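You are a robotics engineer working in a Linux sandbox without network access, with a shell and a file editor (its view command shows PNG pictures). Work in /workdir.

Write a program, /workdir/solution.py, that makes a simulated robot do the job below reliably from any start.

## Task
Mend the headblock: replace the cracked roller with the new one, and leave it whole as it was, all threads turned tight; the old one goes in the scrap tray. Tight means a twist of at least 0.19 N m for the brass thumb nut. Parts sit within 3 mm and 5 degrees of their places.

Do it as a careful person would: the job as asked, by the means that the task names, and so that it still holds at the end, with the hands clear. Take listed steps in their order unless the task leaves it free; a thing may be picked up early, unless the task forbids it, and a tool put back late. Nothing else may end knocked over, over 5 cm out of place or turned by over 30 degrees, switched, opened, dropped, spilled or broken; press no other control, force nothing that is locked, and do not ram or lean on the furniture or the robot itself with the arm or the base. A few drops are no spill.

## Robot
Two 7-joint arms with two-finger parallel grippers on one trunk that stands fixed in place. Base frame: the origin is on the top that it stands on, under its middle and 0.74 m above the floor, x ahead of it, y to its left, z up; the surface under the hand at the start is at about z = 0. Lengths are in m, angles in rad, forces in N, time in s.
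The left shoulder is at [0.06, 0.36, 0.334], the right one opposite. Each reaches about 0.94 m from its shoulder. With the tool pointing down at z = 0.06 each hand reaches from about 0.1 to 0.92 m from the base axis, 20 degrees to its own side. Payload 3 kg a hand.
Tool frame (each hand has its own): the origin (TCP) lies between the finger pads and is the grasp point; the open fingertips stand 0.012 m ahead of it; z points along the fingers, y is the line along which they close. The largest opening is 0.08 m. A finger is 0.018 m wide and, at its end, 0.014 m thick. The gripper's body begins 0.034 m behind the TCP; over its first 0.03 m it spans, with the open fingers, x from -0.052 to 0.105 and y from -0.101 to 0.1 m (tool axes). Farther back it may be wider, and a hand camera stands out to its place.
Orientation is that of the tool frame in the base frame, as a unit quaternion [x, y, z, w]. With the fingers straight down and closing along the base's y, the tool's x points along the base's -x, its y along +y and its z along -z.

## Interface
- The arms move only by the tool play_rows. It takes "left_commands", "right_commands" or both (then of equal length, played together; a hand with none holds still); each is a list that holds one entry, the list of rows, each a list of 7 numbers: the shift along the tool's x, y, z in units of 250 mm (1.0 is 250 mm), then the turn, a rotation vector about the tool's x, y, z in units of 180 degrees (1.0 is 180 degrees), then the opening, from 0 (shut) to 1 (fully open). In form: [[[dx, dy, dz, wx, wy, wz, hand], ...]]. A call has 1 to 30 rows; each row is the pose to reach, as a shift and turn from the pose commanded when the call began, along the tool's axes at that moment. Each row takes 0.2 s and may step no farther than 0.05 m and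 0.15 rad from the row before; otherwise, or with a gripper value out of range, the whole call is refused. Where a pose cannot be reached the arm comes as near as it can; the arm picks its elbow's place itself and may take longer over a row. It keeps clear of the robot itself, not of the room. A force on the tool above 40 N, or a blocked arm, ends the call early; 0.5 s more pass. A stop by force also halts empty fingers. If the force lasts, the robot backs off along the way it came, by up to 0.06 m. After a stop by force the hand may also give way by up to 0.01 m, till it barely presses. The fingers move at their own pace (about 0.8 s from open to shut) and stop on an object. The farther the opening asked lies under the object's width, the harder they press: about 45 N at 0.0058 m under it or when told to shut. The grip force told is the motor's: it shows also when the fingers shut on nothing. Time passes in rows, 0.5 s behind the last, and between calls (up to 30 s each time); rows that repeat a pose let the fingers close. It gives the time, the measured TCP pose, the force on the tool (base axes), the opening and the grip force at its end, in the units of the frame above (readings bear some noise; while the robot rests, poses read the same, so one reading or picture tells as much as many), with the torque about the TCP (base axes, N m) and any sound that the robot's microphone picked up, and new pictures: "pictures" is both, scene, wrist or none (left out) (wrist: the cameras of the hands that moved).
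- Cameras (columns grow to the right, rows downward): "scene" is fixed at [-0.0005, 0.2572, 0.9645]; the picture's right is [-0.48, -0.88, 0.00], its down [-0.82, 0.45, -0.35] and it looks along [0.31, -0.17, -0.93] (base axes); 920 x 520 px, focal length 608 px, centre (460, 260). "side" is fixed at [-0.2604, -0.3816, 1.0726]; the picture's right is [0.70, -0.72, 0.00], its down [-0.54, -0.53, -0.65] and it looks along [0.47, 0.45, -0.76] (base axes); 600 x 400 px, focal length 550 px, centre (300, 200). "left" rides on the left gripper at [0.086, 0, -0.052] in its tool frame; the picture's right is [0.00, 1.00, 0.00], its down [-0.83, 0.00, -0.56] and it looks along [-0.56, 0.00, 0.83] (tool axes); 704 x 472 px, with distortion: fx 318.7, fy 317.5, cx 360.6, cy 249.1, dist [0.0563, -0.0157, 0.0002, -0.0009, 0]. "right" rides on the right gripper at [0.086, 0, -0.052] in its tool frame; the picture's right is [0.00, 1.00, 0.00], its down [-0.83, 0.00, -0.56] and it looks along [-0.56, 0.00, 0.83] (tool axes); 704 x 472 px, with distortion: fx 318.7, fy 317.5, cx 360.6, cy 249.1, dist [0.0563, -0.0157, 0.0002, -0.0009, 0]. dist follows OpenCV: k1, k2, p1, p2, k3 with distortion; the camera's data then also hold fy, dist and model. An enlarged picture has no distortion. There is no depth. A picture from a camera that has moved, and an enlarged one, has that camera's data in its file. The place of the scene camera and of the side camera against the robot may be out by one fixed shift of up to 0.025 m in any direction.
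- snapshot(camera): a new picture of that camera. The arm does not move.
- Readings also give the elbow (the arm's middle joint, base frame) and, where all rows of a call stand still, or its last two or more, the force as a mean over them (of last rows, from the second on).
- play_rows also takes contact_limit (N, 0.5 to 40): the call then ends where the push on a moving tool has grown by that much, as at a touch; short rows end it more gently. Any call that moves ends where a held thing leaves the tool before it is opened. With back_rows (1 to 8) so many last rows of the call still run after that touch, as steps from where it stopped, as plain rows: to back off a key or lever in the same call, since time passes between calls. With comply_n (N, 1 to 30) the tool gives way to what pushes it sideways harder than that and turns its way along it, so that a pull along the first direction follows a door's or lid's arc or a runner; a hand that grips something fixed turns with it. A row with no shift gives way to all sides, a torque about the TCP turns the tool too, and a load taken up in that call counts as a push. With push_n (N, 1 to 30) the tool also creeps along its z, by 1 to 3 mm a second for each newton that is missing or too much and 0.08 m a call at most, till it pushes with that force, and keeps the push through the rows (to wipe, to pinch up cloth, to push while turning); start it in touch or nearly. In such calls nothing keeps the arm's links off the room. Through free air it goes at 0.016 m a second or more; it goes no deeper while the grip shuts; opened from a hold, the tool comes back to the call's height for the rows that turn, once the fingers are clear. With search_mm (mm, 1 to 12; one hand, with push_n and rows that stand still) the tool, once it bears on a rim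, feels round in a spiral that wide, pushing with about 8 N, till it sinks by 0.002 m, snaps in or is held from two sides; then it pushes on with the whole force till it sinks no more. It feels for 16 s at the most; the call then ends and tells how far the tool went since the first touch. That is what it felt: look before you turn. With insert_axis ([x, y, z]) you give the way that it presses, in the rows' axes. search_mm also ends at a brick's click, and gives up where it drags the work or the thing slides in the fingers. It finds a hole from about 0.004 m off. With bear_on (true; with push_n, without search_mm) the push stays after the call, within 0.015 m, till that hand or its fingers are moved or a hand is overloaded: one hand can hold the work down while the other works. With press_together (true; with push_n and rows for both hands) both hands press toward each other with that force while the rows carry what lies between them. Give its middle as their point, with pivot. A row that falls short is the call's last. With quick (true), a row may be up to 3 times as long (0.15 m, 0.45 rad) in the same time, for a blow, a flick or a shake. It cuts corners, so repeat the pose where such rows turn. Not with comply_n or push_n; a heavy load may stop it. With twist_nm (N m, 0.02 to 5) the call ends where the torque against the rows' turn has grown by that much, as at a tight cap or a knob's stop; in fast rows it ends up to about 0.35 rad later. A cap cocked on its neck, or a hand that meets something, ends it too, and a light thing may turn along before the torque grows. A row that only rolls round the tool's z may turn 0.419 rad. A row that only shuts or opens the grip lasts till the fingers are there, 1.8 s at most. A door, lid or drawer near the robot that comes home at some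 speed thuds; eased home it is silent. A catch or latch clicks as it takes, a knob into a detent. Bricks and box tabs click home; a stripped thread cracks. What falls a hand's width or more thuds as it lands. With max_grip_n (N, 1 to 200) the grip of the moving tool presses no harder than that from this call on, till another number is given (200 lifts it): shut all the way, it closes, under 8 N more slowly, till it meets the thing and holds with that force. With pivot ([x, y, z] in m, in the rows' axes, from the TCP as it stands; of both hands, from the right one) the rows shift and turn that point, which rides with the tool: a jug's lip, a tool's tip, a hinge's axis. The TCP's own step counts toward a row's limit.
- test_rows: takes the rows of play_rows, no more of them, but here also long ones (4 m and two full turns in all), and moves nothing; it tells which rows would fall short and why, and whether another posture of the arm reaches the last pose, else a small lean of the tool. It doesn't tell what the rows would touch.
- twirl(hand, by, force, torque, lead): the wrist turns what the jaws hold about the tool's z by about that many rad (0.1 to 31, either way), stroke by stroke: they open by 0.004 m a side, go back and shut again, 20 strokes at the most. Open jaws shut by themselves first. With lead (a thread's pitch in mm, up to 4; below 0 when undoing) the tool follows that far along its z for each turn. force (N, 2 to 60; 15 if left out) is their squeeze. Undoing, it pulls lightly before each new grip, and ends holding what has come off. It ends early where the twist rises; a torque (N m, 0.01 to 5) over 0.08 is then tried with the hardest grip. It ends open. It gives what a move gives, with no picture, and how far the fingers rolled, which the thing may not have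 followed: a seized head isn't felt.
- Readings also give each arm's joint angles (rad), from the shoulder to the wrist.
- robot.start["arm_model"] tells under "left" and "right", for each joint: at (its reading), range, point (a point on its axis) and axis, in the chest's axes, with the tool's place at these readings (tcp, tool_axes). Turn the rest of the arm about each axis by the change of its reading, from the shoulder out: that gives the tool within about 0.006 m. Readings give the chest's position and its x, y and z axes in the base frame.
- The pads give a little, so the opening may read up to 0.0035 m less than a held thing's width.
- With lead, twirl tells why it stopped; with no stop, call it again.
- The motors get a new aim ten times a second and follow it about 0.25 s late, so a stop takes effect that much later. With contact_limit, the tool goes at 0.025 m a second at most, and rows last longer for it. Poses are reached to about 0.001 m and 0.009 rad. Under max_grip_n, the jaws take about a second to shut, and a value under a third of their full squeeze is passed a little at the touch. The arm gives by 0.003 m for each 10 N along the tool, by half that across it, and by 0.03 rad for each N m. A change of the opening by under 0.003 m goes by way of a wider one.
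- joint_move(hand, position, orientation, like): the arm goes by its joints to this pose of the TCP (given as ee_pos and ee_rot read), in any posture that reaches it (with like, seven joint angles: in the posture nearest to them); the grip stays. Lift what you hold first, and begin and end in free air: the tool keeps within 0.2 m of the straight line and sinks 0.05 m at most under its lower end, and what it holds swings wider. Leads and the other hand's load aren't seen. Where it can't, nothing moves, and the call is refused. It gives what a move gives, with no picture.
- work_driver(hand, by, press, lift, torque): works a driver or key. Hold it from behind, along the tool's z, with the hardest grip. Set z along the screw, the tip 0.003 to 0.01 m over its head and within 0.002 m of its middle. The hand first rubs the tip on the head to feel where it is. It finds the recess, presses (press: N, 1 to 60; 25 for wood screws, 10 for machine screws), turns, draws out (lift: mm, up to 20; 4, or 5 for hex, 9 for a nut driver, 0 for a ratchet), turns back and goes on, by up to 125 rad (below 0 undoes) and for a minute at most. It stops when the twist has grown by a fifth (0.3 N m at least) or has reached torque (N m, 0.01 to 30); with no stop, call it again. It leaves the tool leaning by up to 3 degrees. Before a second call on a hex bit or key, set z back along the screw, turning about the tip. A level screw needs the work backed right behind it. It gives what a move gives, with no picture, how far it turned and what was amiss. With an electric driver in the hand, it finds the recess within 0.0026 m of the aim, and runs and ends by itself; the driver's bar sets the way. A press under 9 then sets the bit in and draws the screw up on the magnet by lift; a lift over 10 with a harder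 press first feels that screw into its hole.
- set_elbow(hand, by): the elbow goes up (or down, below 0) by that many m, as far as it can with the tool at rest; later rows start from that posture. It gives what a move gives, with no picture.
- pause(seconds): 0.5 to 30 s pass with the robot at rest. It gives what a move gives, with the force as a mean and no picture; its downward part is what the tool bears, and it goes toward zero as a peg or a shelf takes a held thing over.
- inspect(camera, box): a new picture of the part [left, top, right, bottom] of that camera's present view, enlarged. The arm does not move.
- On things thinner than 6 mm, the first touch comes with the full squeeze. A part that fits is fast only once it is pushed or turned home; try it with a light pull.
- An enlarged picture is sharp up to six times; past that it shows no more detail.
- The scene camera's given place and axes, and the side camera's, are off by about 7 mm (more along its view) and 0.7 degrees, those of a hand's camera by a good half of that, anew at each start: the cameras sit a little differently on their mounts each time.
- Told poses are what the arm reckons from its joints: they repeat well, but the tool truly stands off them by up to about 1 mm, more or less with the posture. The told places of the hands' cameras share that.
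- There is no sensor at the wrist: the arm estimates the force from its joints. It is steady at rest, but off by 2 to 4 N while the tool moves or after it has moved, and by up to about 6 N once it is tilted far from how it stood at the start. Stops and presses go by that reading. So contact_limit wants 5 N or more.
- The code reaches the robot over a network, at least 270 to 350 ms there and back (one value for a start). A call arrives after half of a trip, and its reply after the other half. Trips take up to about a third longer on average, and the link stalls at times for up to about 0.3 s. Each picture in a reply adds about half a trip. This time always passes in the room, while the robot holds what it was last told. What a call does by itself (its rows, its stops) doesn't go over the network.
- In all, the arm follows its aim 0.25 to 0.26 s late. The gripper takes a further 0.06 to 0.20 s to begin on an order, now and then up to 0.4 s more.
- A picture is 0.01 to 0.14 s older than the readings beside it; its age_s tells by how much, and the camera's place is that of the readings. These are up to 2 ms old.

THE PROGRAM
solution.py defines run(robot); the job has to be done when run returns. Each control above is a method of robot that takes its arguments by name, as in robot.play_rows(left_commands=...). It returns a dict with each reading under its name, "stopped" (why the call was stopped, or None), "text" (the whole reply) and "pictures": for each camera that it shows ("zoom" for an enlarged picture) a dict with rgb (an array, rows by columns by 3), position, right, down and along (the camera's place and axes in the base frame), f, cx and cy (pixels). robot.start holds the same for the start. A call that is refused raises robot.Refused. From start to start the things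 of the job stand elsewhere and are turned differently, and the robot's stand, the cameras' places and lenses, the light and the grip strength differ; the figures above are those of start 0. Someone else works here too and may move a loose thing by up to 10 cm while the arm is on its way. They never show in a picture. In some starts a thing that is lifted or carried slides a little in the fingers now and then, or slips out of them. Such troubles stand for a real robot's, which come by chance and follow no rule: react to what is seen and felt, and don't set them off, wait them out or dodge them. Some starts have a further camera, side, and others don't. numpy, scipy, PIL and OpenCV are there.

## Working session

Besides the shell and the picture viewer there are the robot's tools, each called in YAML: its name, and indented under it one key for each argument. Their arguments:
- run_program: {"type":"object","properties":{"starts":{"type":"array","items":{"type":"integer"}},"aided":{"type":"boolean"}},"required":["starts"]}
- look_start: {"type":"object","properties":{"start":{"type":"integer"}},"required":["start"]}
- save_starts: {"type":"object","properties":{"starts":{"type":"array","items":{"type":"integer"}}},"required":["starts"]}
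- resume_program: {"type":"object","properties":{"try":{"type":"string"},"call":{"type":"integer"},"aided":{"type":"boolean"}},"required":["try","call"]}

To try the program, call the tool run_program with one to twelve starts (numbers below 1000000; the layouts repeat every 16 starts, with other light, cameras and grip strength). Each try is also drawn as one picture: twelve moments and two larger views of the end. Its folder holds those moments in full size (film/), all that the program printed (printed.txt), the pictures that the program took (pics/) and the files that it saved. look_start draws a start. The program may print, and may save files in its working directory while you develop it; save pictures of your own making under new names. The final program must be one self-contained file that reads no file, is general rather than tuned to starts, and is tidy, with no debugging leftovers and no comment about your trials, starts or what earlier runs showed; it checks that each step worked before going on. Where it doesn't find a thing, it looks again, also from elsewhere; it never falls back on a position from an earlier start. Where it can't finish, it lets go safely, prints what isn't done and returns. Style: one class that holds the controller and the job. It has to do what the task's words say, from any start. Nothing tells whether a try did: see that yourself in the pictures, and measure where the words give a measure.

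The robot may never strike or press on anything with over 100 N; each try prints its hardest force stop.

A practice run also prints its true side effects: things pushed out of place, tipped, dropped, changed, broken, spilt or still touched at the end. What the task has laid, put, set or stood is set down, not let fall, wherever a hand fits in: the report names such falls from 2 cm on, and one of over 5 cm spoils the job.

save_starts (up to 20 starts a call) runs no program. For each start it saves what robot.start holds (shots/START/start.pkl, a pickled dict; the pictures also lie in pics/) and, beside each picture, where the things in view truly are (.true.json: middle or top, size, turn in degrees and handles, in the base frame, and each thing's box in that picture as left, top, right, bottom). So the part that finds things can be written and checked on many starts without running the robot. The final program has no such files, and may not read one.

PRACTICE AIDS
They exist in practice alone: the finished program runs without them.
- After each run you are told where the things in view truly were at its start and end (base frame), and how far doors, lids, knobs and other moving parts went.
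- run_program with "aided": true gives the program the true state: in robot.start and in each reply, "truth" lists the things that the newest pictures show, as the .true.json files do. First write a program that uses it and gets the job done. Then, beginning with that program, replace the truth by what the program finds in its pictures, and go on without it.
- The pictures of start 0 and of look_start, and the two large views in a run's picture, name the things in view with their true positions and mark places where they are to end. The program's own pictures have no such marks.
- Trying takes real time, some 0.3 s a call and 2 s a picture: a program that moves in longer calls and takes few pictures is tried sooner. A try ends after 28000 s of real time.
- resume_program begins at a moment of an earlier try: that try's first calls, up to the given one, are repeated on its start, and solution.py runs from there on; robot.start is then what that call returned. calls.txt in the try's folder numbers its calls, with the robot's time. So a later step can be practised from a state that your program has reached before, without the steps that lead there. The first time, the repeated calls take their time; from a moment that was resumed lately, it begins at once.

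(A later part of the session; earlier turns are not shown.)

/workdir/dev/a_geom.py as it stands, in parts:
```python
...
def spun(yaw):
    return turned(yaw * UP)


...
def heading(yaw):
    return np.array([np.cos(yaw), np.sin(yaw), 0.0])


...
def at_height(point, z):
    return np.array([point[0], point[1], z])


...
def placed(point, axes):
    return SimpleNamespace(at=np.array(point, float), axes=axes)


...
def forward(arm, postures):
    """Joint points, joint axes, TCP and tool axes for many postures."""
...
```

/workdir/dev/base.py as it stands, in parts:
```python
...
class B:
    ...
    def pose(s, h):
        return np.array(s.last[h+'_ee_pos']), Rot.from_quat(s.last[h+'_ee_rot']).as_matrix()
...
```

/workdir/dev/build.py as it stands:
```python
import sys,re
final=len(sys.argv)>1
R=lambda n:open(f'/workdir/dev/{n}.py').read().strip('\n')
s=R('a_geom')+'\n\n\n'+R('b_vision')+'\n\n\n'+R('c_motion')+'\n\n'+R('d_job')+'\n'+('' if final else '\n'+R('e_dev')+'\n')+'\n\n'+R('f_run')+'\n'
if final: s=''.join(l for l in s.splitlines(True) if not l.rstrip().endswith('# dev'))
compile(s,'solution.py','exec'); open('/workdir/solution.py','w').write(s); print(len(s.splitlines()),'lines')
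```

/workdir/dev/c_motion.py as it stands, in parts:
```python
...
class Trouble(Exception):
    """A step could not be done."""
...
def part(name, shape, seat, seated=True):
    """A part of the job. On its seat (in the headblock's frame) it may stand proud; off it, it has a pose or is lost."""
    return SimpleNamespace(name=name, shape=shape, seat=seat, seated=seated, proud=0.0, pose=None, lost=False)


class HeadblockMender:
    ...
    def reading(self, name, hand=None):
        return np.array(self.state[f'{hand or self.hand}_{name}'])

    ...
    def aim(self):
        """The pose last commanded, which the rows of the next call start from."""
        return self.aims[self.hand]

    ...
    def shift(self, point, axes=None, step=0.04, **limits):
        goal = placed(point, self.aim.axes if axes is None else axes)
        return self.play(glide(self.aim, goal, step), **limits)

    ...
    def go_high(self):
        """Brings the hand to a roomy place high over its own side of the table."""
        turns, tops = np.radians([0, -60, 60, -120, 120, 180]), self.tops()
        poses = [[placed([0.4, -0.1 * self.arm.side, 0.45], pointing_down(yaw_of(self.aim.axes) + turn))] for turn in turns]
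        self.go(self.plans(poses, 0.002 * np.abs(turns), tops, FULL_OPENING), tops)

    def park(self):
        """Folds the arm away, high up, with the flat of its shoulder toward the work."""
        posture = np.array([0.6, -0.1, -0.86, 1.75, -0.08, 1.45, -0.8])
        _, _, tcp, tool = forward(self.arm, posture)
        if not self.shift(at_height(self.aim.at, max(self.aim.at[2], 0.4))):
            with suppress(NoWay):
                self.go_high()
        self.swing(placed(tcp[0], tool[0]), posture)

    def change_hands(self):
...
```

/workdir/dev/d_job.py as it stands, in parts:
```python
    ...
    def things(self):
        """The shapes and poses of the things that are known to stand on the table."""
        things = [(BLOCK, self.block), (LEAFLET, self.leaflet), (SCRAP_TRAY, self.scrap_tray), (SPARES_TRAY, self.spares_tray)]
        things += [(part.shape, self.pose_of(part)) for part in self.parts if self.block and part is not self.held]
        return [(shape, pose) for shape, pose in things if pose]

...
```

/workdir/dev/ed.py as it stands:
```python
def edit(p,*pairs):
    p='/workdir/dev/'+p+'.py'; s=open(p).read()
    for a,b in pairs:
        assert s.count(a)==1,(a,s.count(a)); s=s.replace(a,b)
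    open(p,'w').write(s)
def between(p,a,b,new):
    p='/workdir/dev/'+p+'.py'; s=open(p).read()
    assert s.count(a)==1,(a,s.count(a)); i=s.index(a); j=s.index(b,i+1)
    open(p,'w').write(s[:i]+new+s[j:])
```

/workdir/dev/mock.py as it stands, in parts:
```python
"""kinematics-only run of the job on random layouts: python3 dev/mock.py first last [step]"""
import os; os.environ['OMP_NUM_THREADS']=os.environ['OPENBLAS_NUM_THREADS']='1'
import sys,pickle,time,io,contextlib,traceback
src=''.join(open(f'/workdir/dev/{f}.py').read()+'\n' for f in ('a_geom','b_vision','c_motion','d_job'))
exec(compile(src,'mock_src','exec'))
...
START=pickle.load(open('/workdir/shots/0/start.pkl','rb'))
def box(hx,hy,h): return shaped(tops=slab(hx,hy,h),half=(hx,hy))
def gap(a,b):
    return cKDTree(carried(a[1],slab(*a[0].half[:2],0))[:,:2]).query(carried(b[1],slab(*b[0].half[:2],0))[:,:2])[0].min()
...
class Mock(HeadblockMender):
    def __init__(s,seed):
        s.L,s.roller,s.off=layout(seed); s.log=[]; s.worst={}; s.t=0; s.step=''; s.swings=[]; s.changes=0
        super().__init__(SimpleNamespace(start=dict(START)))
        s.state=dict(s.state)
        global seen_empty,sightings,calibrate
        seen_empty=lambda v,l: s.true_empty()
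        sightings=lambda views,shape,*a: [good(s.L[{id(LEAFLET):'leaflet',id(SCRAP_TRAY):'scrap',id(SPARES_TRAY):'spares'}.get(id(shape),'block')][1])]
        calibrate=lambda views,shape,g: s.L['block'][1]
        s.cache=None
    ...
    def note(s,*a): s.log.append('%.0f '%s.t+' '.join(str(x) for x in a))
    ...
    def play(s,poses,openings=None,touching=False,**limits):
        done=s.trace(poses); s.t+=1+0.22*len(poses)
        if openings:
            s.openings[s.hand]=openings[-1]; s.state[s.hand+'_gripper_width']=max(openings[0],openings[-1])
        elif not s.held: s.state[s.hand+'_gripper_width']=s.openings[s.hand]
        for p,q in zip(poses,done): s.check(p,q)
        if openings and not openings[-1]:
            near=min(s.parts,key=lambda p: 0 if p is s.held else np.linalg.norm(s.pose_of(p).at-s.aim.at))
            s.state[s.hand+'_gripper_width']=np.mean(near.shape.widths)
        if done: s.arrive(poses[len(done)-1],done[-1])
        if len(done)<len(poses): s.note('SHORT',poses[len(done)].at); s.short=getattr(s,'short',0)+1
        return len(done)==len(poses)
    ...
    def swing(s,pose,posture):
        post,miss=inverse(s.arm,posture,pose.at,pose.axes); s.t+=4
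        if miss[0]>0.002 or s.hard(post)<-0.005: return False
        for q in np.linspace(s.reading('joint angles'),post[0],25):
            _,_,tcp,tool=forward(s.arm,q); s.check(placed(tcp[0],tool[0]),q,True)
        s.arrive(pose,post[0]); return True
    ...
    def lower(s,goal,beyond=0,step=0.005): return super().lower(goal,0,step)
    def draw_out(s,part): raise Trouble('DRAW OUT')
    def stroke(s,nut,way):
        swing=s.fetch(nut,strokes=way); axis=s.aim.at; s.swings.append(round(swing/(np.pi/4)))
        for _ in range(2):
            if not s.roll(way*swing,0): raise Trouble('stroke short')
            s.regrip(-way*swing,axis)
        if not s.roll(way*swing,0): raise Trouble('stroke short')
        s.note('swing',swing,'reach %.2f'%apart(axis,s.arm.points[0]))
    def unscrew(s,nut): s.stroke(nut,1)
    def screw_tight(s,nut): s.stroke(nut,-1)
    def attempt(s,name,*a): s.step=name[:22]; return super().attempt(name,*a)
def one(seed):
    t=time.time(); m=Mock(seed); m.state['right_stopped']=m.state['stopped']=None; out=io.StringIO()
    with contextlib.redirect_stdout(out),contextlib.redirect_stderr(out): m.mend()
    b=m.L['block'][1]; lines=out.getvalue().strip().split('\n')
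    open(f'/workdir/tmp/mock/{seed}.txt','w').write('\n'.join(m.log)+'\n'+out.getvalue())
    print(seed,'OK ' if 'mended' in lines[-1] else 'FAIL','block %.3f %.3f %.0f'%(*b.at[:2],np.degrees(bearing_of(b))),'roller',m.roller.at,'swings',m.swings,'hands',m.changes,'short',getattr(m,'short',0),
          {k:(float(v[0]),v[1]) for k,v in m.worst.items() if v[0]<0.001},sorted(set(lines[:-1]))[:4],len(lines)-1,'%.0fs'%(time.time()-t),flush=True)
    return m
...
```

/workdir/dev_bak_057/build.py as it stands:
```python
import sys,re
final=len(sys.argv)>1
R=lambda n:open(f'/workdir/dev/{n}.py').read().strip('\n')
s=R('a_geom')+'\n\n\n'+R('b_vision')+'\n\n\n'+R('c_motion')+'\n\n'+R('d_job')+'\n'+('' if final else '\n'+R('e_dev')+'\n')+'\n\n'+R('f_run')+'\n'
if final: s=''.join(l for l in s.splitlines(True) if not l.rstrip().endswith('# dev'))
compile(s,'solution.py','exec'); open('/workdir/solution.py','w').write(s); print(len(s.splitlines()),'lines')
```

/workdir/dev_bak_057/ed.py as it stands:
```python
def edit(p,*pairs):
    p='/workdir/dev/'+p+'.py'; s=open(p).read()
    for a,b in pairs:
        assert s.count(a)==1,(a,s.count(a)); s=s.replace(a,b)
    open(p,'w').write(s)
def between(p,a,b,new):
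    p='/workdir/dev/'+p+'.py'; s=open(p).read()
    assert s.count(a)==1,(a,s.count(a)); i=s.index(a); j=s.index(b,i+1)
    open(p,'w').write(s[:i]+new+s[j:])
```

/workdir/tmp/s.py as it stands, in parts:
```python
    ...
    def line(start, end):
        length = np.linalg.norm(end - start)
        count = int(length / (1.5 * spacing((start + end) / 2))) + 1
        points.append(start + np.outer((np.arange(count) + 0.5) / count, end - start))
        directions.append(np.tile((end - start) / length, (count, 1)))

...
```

View /workdir/tmp/a.png

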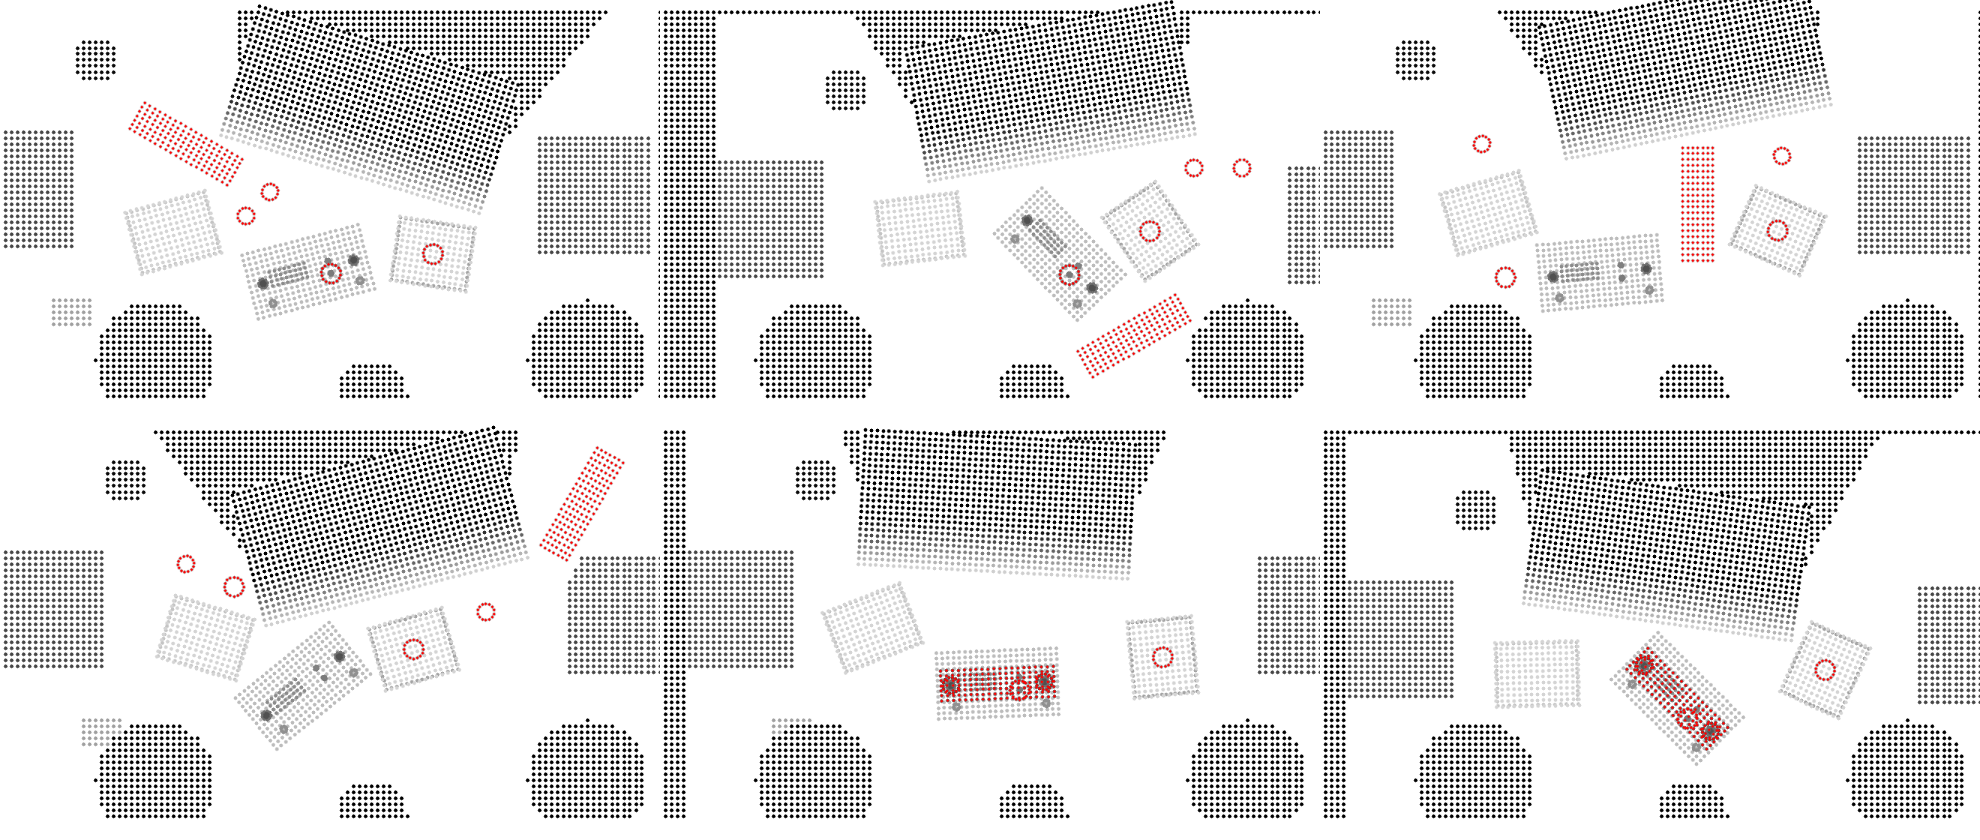

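```bash
cd /workdir; python3 - <<'E'
import sys; sys.path.insert(0,'dev')
from ed import *
edit('c_motion',("""        if not self.shift(at_height(self.aim.at, max(self.aim.at[2], 0.4))):
            with suppress(NoWay):
                self.go_high()
        self.swing(placed(tcp[0], tool[0]), posture)
""","""        parked = placed(tcp[0], tool[0])
        if not (self.shift(at_height(self.aim.at, max(self.aim.at[2], 0.4))) and self.swing(parked, posture)):
            with suppress(NoWay):
                self.go_high()
            self.swing(parked, posture)
"""))
s=open('dev/mock.py').read()
s=s.replace("""        for q in np.linspace(s.reading('joint angles'),post[0],25):
""","""        tcps=forward(s.arm,np.linspace(s.reading('joint angles'),post[0],25))[2]; line=np.linspace(tcps[0],tcps[-1],40)
        if tcps[:,2].min()<line[:,2].min()-0.05 or cKDTree(line).query(tcps)[0].max()>0.2:
            s.note('NOSWING',s.reading('joint angles'),post[0]); s.noswing=getattr(s,'noswing',0)+1; return False
        for q in np.linspace(s.reading('joint angles'),post[0],25):
""")
s=s.replace("'short',getattr(m,'short',0),","'short',getattr(m,'short',0),'nosw',getattr(m,'noswing',0),'drawn',getattr(m,'drawn',0),")
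s=s.replace("    def draw_out(s,part): raise Trouble('DRAW OUT')\n","""    def draw_out(s,part):
        s.drawn=getattr(s,'drawn',0)+1; at=part.pose.at; super().draw_out(part); s.note('DRAWN',at,part.pose.at)
        part.pose=placed(2*part.pose.at-at,part.pose.axes)
    def find(s,part,views):
        if MOVE and not part.seated and id(part) not in s.moved:
            s.moved.add(id(part)); others=[(sh,p) for sh,p in s.things() if p is not part.pose]+list(s.L.values())
            others+=[(box(.085,.085,.1),placed((.06,k*.36,0),np.eye(3))) for k in (1,-1)]+[(box(.045,.045,.1),placed((0,0,0),np.eye(3)))]
            for _ in range(60):
                p=placed(at_height(part.pose.at,part.shape.half[2])+s.dice.uniform(.05,.1)*heading(s.dice.uniform(0,7)),spun(s.dice.uniform(-.5,.5))@part.pose.axes)
                if 0.03<p.at[0]<0.6 and min(gap((part.shape,p),b) for b in others)>0.012:
                    s.note('MOVED',part.name,p.at); part.pose=p; break
        return True
""")
s=s.replace("s.log=[];","s.log=[]; s.moved=set(); s.dice=np.random.default_rng(seed+1);")
s=s.replace("def box(","MOVE=os.environ.get('MOVE')\ndef box(")
s=s.replace("""        if openings and not openings[-1]:
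            near""","""        if openings and not openings[-1]:
            near""")
open('dev/mock.py','w').write(s)
E
python3 dev/build.py; python3 dev/undef.py;  (timeout 570 python3 dev/mock.py 70 160 2 > tmp/m1.txt &  timeout 570 python3 dev/mock.py 71 160 2 > tmp/m2.txt; wait); sort -n tmp/m1.txt tmp/m2.txt | grep -v "nosw 0 drawn 0 {} \[\] 0" | cut -c1-290; cat tmp/m1.txt tmp/m2.txt | wc -l
```

```text
1885 lines
undefined set()
no attr {'__dict__'}
unused methods {'__init__', 'mend'}
unused {'run'}
70 OK  block 0.207 0.106 -75 roller [0.279 0.322 0.014] swings [6, 2, 6, 2] hands 0 short 0 nosw 0 drawn 1 {'leaflet': (-0.012, 'take off the cover')} [] 0 13s
71 OK  block 0.221 0.151 -83 roller [0.101 0.16  0.01 ] swings [6, 1, 6, 1] hands 0 short 0 nosw 1 drawn 0 {} [] 0 15s
72 OK  block 0.158 -0.047 -120 roller [0.3   0.018 0.01 ] swings [1, 6, 1, 5] hands 6 short 1 nosw 9 drawn 0 {} ['take off the first nut: the arm finds no way to the nut.'] 2 16s
74 OK  block 0.201 0.057 -53 roller [0.358 0.126 0.01 ] swings [6, 5, 6, 6] hands 2 short 1 nosw 1 drawn 0 {} [] 0 12s
76 OK  block 0.209 0.072 -138 roller [0.284 0.269 0.014] swings [1, 6, 1, 3] hands 0 short 0 nosw 8 drawn 0 {} [] 0 14s
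79 OK  block 0.171 -0.033 -137 roller [0.263 0.135 0.014] swings [1, 6, 1, 6] hands 8 short 0 nosw 12 drawn 0 {} ['take off the first nut: the arm finds no way to the nut.'] 2 16s
80 OK  block 0.334 0.132 -111 roller [0.26  0.389 0.014] swings [6, 6, 6, 6] hands 0 short 0 nosw 1 drawn 0 {} [] 0 11s
82 OK  block 0.281 0.122 -97 roller [0.187 0.191 0.01 ] swings [6, 6, 6, 6] hands 0 short 0 nosw 1 drawn 0 {} [] 0 11s
83 OK  block 0.165 0.138 -112 roller [0.312 0.159 0.01 ] swings [1, 1, 1, 1] hands 0 short 0 nosw 3 drawn 0 {} [] 0 14s
86 OK  block 0.166 0.171 -137 roller [0.309 0.227 0.01 ] swings [1, 1, 1, 1] hands 0 short 0 nosw 0 drawn 0 {'leaflet': (-0.001, 'take off the cover'), 'shirt2': (-0.005, 'put the cover on')} [] 0 14s
89 OK  block 0.228 0.008 -108 roller [0.266 0.211 0.014] swings [6, 6, 6, 6] hands 4 short 0 nosw 3 drawn 0 {} [] 0 12s
91 OK  block 0.220 0.049 -69 roller [0.342 0.241 0.014] swings [6, 6, 6, 6] hands 4 short 0 nosw 2 drawn 0 {} [] 0 12s
92 OK  block 0.374 0.175 -120 roller [0.068 0.209 0.01 ] swings [6, 6, 6, 6] hands 0 short 0 nosw 1 drawn 0 {} [] 0 11s
93 OK  block 0.189 0.115 -125 roller [0.078 0.232 0.01 ] swings [1, 6, 1, 6] hands 0 short 0 nosw 1 drawn 0 {} [] 0 11s
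98 OK  block 0.248 0.168 -80 roller [0.348 0.203 0.01 ] swings [6, 1, 3, 1] hands 0 short 0 nosw 7 drawn 0 {'shirt2': (-0.008, 'put the cover on')} [] 0 13s
99 OK  block 0.229 0.076 -53 roller [0.098 0.158 0.01 ] swings [6, 6, 6, 6] hands 0 short 0 nosw 2 drawn 0 {'leaflet': (0.0, 'take off the first nut')} [] 0 12s
100 OK  block 0.236 -0.046 -136 roller [0.138 0.05  0.01 ] swings [5, 6, 6, 6] hands 1 short 0 nosw 0 drawn 2 {} [] 0 12s
101 OK  block 0.259 0.072 -64 roller [0.13  0.195 0.01 ] swings [6, 6, 6, 6] hands 0 short 2 nosw 1 drawn 0 {} [] 0 12s
102 OK  block 0.238 0.119 -63 roller [0.186 0.257 0.01 ] swings [6, 6, 3, 6] hands 0 short 0 nosw 9 drawn 0 {} [] 0 11s
103 OK  block 0.171 0.077 -139 roller [0.109 0.177 0.01 ] swings [1, 6, 1, 6] hands 0 short 0 nosw 1 drawn 0 {} [] 0 12s
105 OK  block 0.158 0.001 -115 roller [0.311 0.069 0.01 ] swings [1, 6, 1, 5] hands 4 short 1 nosw 7 drawn 0 {} ['take off the first nut: the arm finds no way to the nut.'] 1 14s
106 OK  block 0.164 -0.113 -98 roller [0.277 0.126 0.014] swings [1, 2, 1, 6] hands 1 short 0 nosw 2 drawn 0 {} [] 0 12s
107 OK  block 0.179 -0.046 -88 roller [0.312 0.189 0.014] swings [3, 2, 6, 3] hands 6 short 0 nosw 4 drawn 0 {} [] 0 11s
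108 OK  block 0.351 0.028 -113 roller [0.333 0.303 0.014] swings [6, 6, 6, 6] hands 2 short 0 nosw 1 drawn 0 {} [] 0 11s
110 OK  block 0.181 -0.012 -93 roller [0.342 0.047 0.01 ] swings [4, 5, 6, 6, 5] hands 4 short 5 nosw 5 drawn 0 {'block': (-0.008, 'take off the first nut*')} ['take off the first nut: the nut sticks.'] 1 13s
112 OK  block 0.205 0.154 -85 roller [0.198 0.311 0.01 ] swings [6, 1, 6, 1] hands 0 short 0 nosw 0 drawn 1 {} [] 0 13s
115 OK  block 0.250 0.142 -84 roller [0.252 0.383 0.014] swings [6, 6, 6, 6] hands 0 short 0 nosw 1 drawn 0 {} [] 0 12s
117 OK  block 0.190 -0.015 -108 roller [0.357 0.002 0.01 ] swings [2, 6, 5, 6] hands 4 short 0 nosw 9 drawn 0 {} [] 0 13s
118 OK  block 0.246 0.115 -77 roller [0.268 0.353 0.014] swings [6, 6, 6, 6] hands 0 short 0 nosw 1 drawn 0 {} [] 0 11s
119 OK  block 0.201 0.072 -64 roller [0.039 0.213 0.01 ] swings [6, 6, 6, 6] hands 4 short 2 nosw 8 drawn 0 {'arm': (-0.004, 'put the cover on')} [] 0 17s
120 OK  block 0.243 0.108 -87 roller [0.067 0.164 0.01 ] swings [6, 6, 3, 6] hands 0 short 0 nosw 6 drawn 0 {} [] 0 12s
121 OK  block 0.221 0.057 -88 roller [0.318 0.069 0.01 ] swings [6, 6, 6, 6] hands 4 short 1 nosw 7 drawn 0 {'leaflet': (-0.001, 'put the cover on*')} [] 0 12s
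124 OK  block 0.159 0.029 -134 roller [0.067 0.126 0.01 ] swings [1, 6, 2, 5] hands 6 short 0 nosw 14 drawn 0 {} [] 0 12s
125 OK  block 0.185 0.052 -120 roller [0.36  0.127 0.01 ] swings [1, 6, 1, 6] hands 6 short 0 nosw 3 drawn 0 {} [] 0 12s
127 OK  block 0.306 0.062 -130 roller [0.197 0.17  0.01 ] swings [6, 6, 6, 6] hands 2 short 0 nosw 2 drawn 0 {} [] 0 13s
128 OK  block 0.210 0.141 -91 roller [0.371 0.326 0.01 ] swings [6, 1, 6, 1] hands 0 short 2 nosw 7 drawn 0 {} ['do up the second nut: the arm finds no way to the nut.'] 1 13s
130 OK  block 0.166 0.134 -109 roller [0.331 0.324 0.014] swings [1, 1, 1, 1] hands 0 short 0 nosw 1 drawn 0 {'spares': (0.0, 'put the new roller on')} [] 0 12s
131 OK  block 0.234 0.079 -97 roller [0.068 0.154 0.01 ] swings [6, 6, 6, 6] hands 2 short 2 nosw 1 drawn 0 {'arm': (-0.04, 'take off the cover'), 'leaflet': (-0.052, 'take off the cover*')} [] 0 14s
132 OK  block 0.165 0.046 -125 roller [0.065 0.203 0.01 ] swings [1, 6, 1, 6] hands 6 short 5 nosw 4 drawn 0 {} [] 0 12s
133 OK  block 0.207 0.103 -128 roller [0.153 0.197 0.01 ] swings [1, 6, 1, 6] hands 0 short 1 nosw 1 drawn 0 {} [] 0 11s
134 OK  block 0.183 0.036 -103 roller [0.07  0.213 0.01 ] swings [2, 6, 2, 6] hands 6 short 0 nosw 1 drawn 0 {} [] 0 13s
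135 OK  block 0.217 0.115 -51 roller [0.382 0.23  0.01 ] swings [6, 1, 6, 1] hands 0 short 1 nosw 8 drawn 1 {'leaflet': (-0.015, 'put the new roller on')} ['do up the second nut: the arm finds no way to the nut.'] 1 18s
136 OK  block 0.168 0.026 -73 roller [0.243 0.25  0.014] swings [4, 2, 6, 2] hands 6 short 0 nosw 4 drawn 0 {} [] 0 13s
138 OK  block 0.237 0.105 -66 roller [0.276 0.302 0.014] swings [6, 6, 6, 6] hands 0 short 0 nosw 1 drawn 0 {} [] 0 11s
139 OK  block 0.161 0.070 -132 roller [0.327 0.074 0.01 ] swings [1, 6, 1, 6] hands 0 short 0 nosw 1 drawn 0 {} [] 0 11s
140 OK  block 0.292 0.046 -120 roller [0.379 0.237 0.01 ] swings [6, 6, 6, 6] hands 6 short 2 nosw 5 drawn 0 {} [] 0 12s
143 OK  block 0.196 0.024 -135 roller [0.247 0.254 0.014] swings [1, 6, 1, 6] hands 6 short 0 nosw 2 drawn 0 {} [] 0 14s
144 OK  block 0.168 0.005 -132 roller [0.248 0.235 0.014] swings [1, 6, 1, 6] hands 4 short 0 nosw 7 drawn 0 {} ['take off the first nut: the arm finds no way to the nut.'] 1 14s
146 OK  block 0.188 -0.033 -109 roller [0.119 0.168 0.01 ] swings [4, 6, 5, 6] hands 8 short 0 nosw 18 drawn 0 {} ['take off the first nut: the arm finds no way to the nut.'] 2 16s
148 OK  block 0.213 0.037 -58 roller [0.037 0.193 0.01 ] swings [6, 6, 6, 5] hands 6 short 1 nosw 4 drawn 0 {} [] 0 15s
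150 OK  block 0.231 -0.018 -78 roller [0.308 0.087 0.01 ] swings [6, 6, 6, 6] hands 6 short 3 nosw 2 drawn 0 {} [] 0 16s
153 OK  block 0.244 -0.041 -101 roller [0.124 0.141 0.01 ] swings [6, 6, 6, 6] hands 6 short 2 nosw 2 drawn 0 {} [] 0 12s
154 OK  block 0.155 0.110 -73 roller [0.26  0.327 0.014] swings [6, 1, 5, 1] hands 0 short 0 nosw 1 drawn 0 {} [] 0 12s
159 OK  block 0.232 -0.039 -114 roller [0.094 0.216 0.01 ] swings [5, 6, 6, 6] hands 6 short 0 nosw 2 drawn 0 {} [] 0 13s
90
```

```bash
cd /workdir; ls; wc -l solution.py dev/*.py; diff -r dev_bak_057 dev | head -150
```

```text
dev
dev_bak_052
dev_bak_057
pics
runs
shots
solution.py
start0
tmp
  1885 solution.py
   202 dev/a_geom.py
   493 dev/b_vision.py
    69 dev/base.py
     6 dev/build.py
   304 dev/c_motion.py
   862 dev/d_job.py
    23 dev/e1.py
     9 dev/e10.py
    14 dev/e11.py
    23 dev/e12.py
    34 dev/e13.py
    22 dev/e2.py
    32 dev/e3.py
    28 dev/e4.py
    20 dev/e5.py
    33 dev/e6.py
    28 dev/e7.py
    15 dev/e8.py
    44 dev/e9.py
    17 dev/e_dev.py
     9 dev/ed.py
     4 dev/f_run.py
    15 dev/jumps.py
    31 dev/k1.py
    50 dev/kin.py
    71 dev/lib.py
   164 dev/mock.py
    12 dev/mont.py
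     9 dev/moved.py
    21 dev/off.py
     8 dev/pk2png.py
     6 dev/surveys.py
     8 dev/truth.py
    11 dev/undef.py
    17 dev/x1.py
     4 dev/x2.py
    50 dev/xb.py
  4653 total
diff -r dev_bak_057/a_geom.py dev/a_geom.py
179c179
<     bracket = np.where(bracket < 0, 0.5 * bracket, bracket)
---
>     bracket = np.where(bracket < 0, 0.4 * bracket, bracket)
diff -r dev_bak_057/c_motion.py dev/c_motion.py
208c208
<         swivels = np.array([-0.4, 0.0, 0.4, 0.8])
---
>         swivels, dislikes = np.array([(-0.4, 0.0014), (0.0, 0.0006), (0.4, 0.0002), (0.8, 0.001), (1.4, 0.012)]).T
213c213
<         scores = np.minimum(margins, 0.025) + 2 * np.minimum(margins - 0.005, 0) - 0.002 * np.abs(swivels - 0.3)
---
>         scores = np.minimum(margins, 0.025) + 2 * np.minimum(margins - 0.005, 0) - dislikes
275a276,281
>     def go_high(self):
>         """Brings the hand to a roomy place high over its own side of the table."""
>         turns, tops = np.radians([0, -60, 60, -120, 120, 180]), self.tops()
>         poses = [[placed([0.4, -0.1 * self.arm.side, 0.45], pointing_down(yaw_of(self.aim.axes) + turn))] for turn in turns]
>         self.go(self.plans(poses, 0.002 * np.abs(turns), tops, FULL_OPENING), tops)
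> 
280,281c286,290
<         self.shift(at_height(self.aim.at, max(self.aim.at[2], 0.4)))
<         self.swing(placed(tcp[0], tool[0]), posture)
---
>         parked = placed(tcp[0], tool[0])
>         if not (self.shift(at_height(self.aim.at, max(self.aim.at[2], 0.4))) and self.swing(parked, posture)):
>             with suppress(NoWay):
>                 self.go_high()
>             self.swing(parked, posture)
diff -r dev_bak_057/d_job.py dev/d_job.py
489c489
<         self.shift(at_height(self.aim.at, 0.45))
---
>         self.go_high()
Only in dev: mock.py
```

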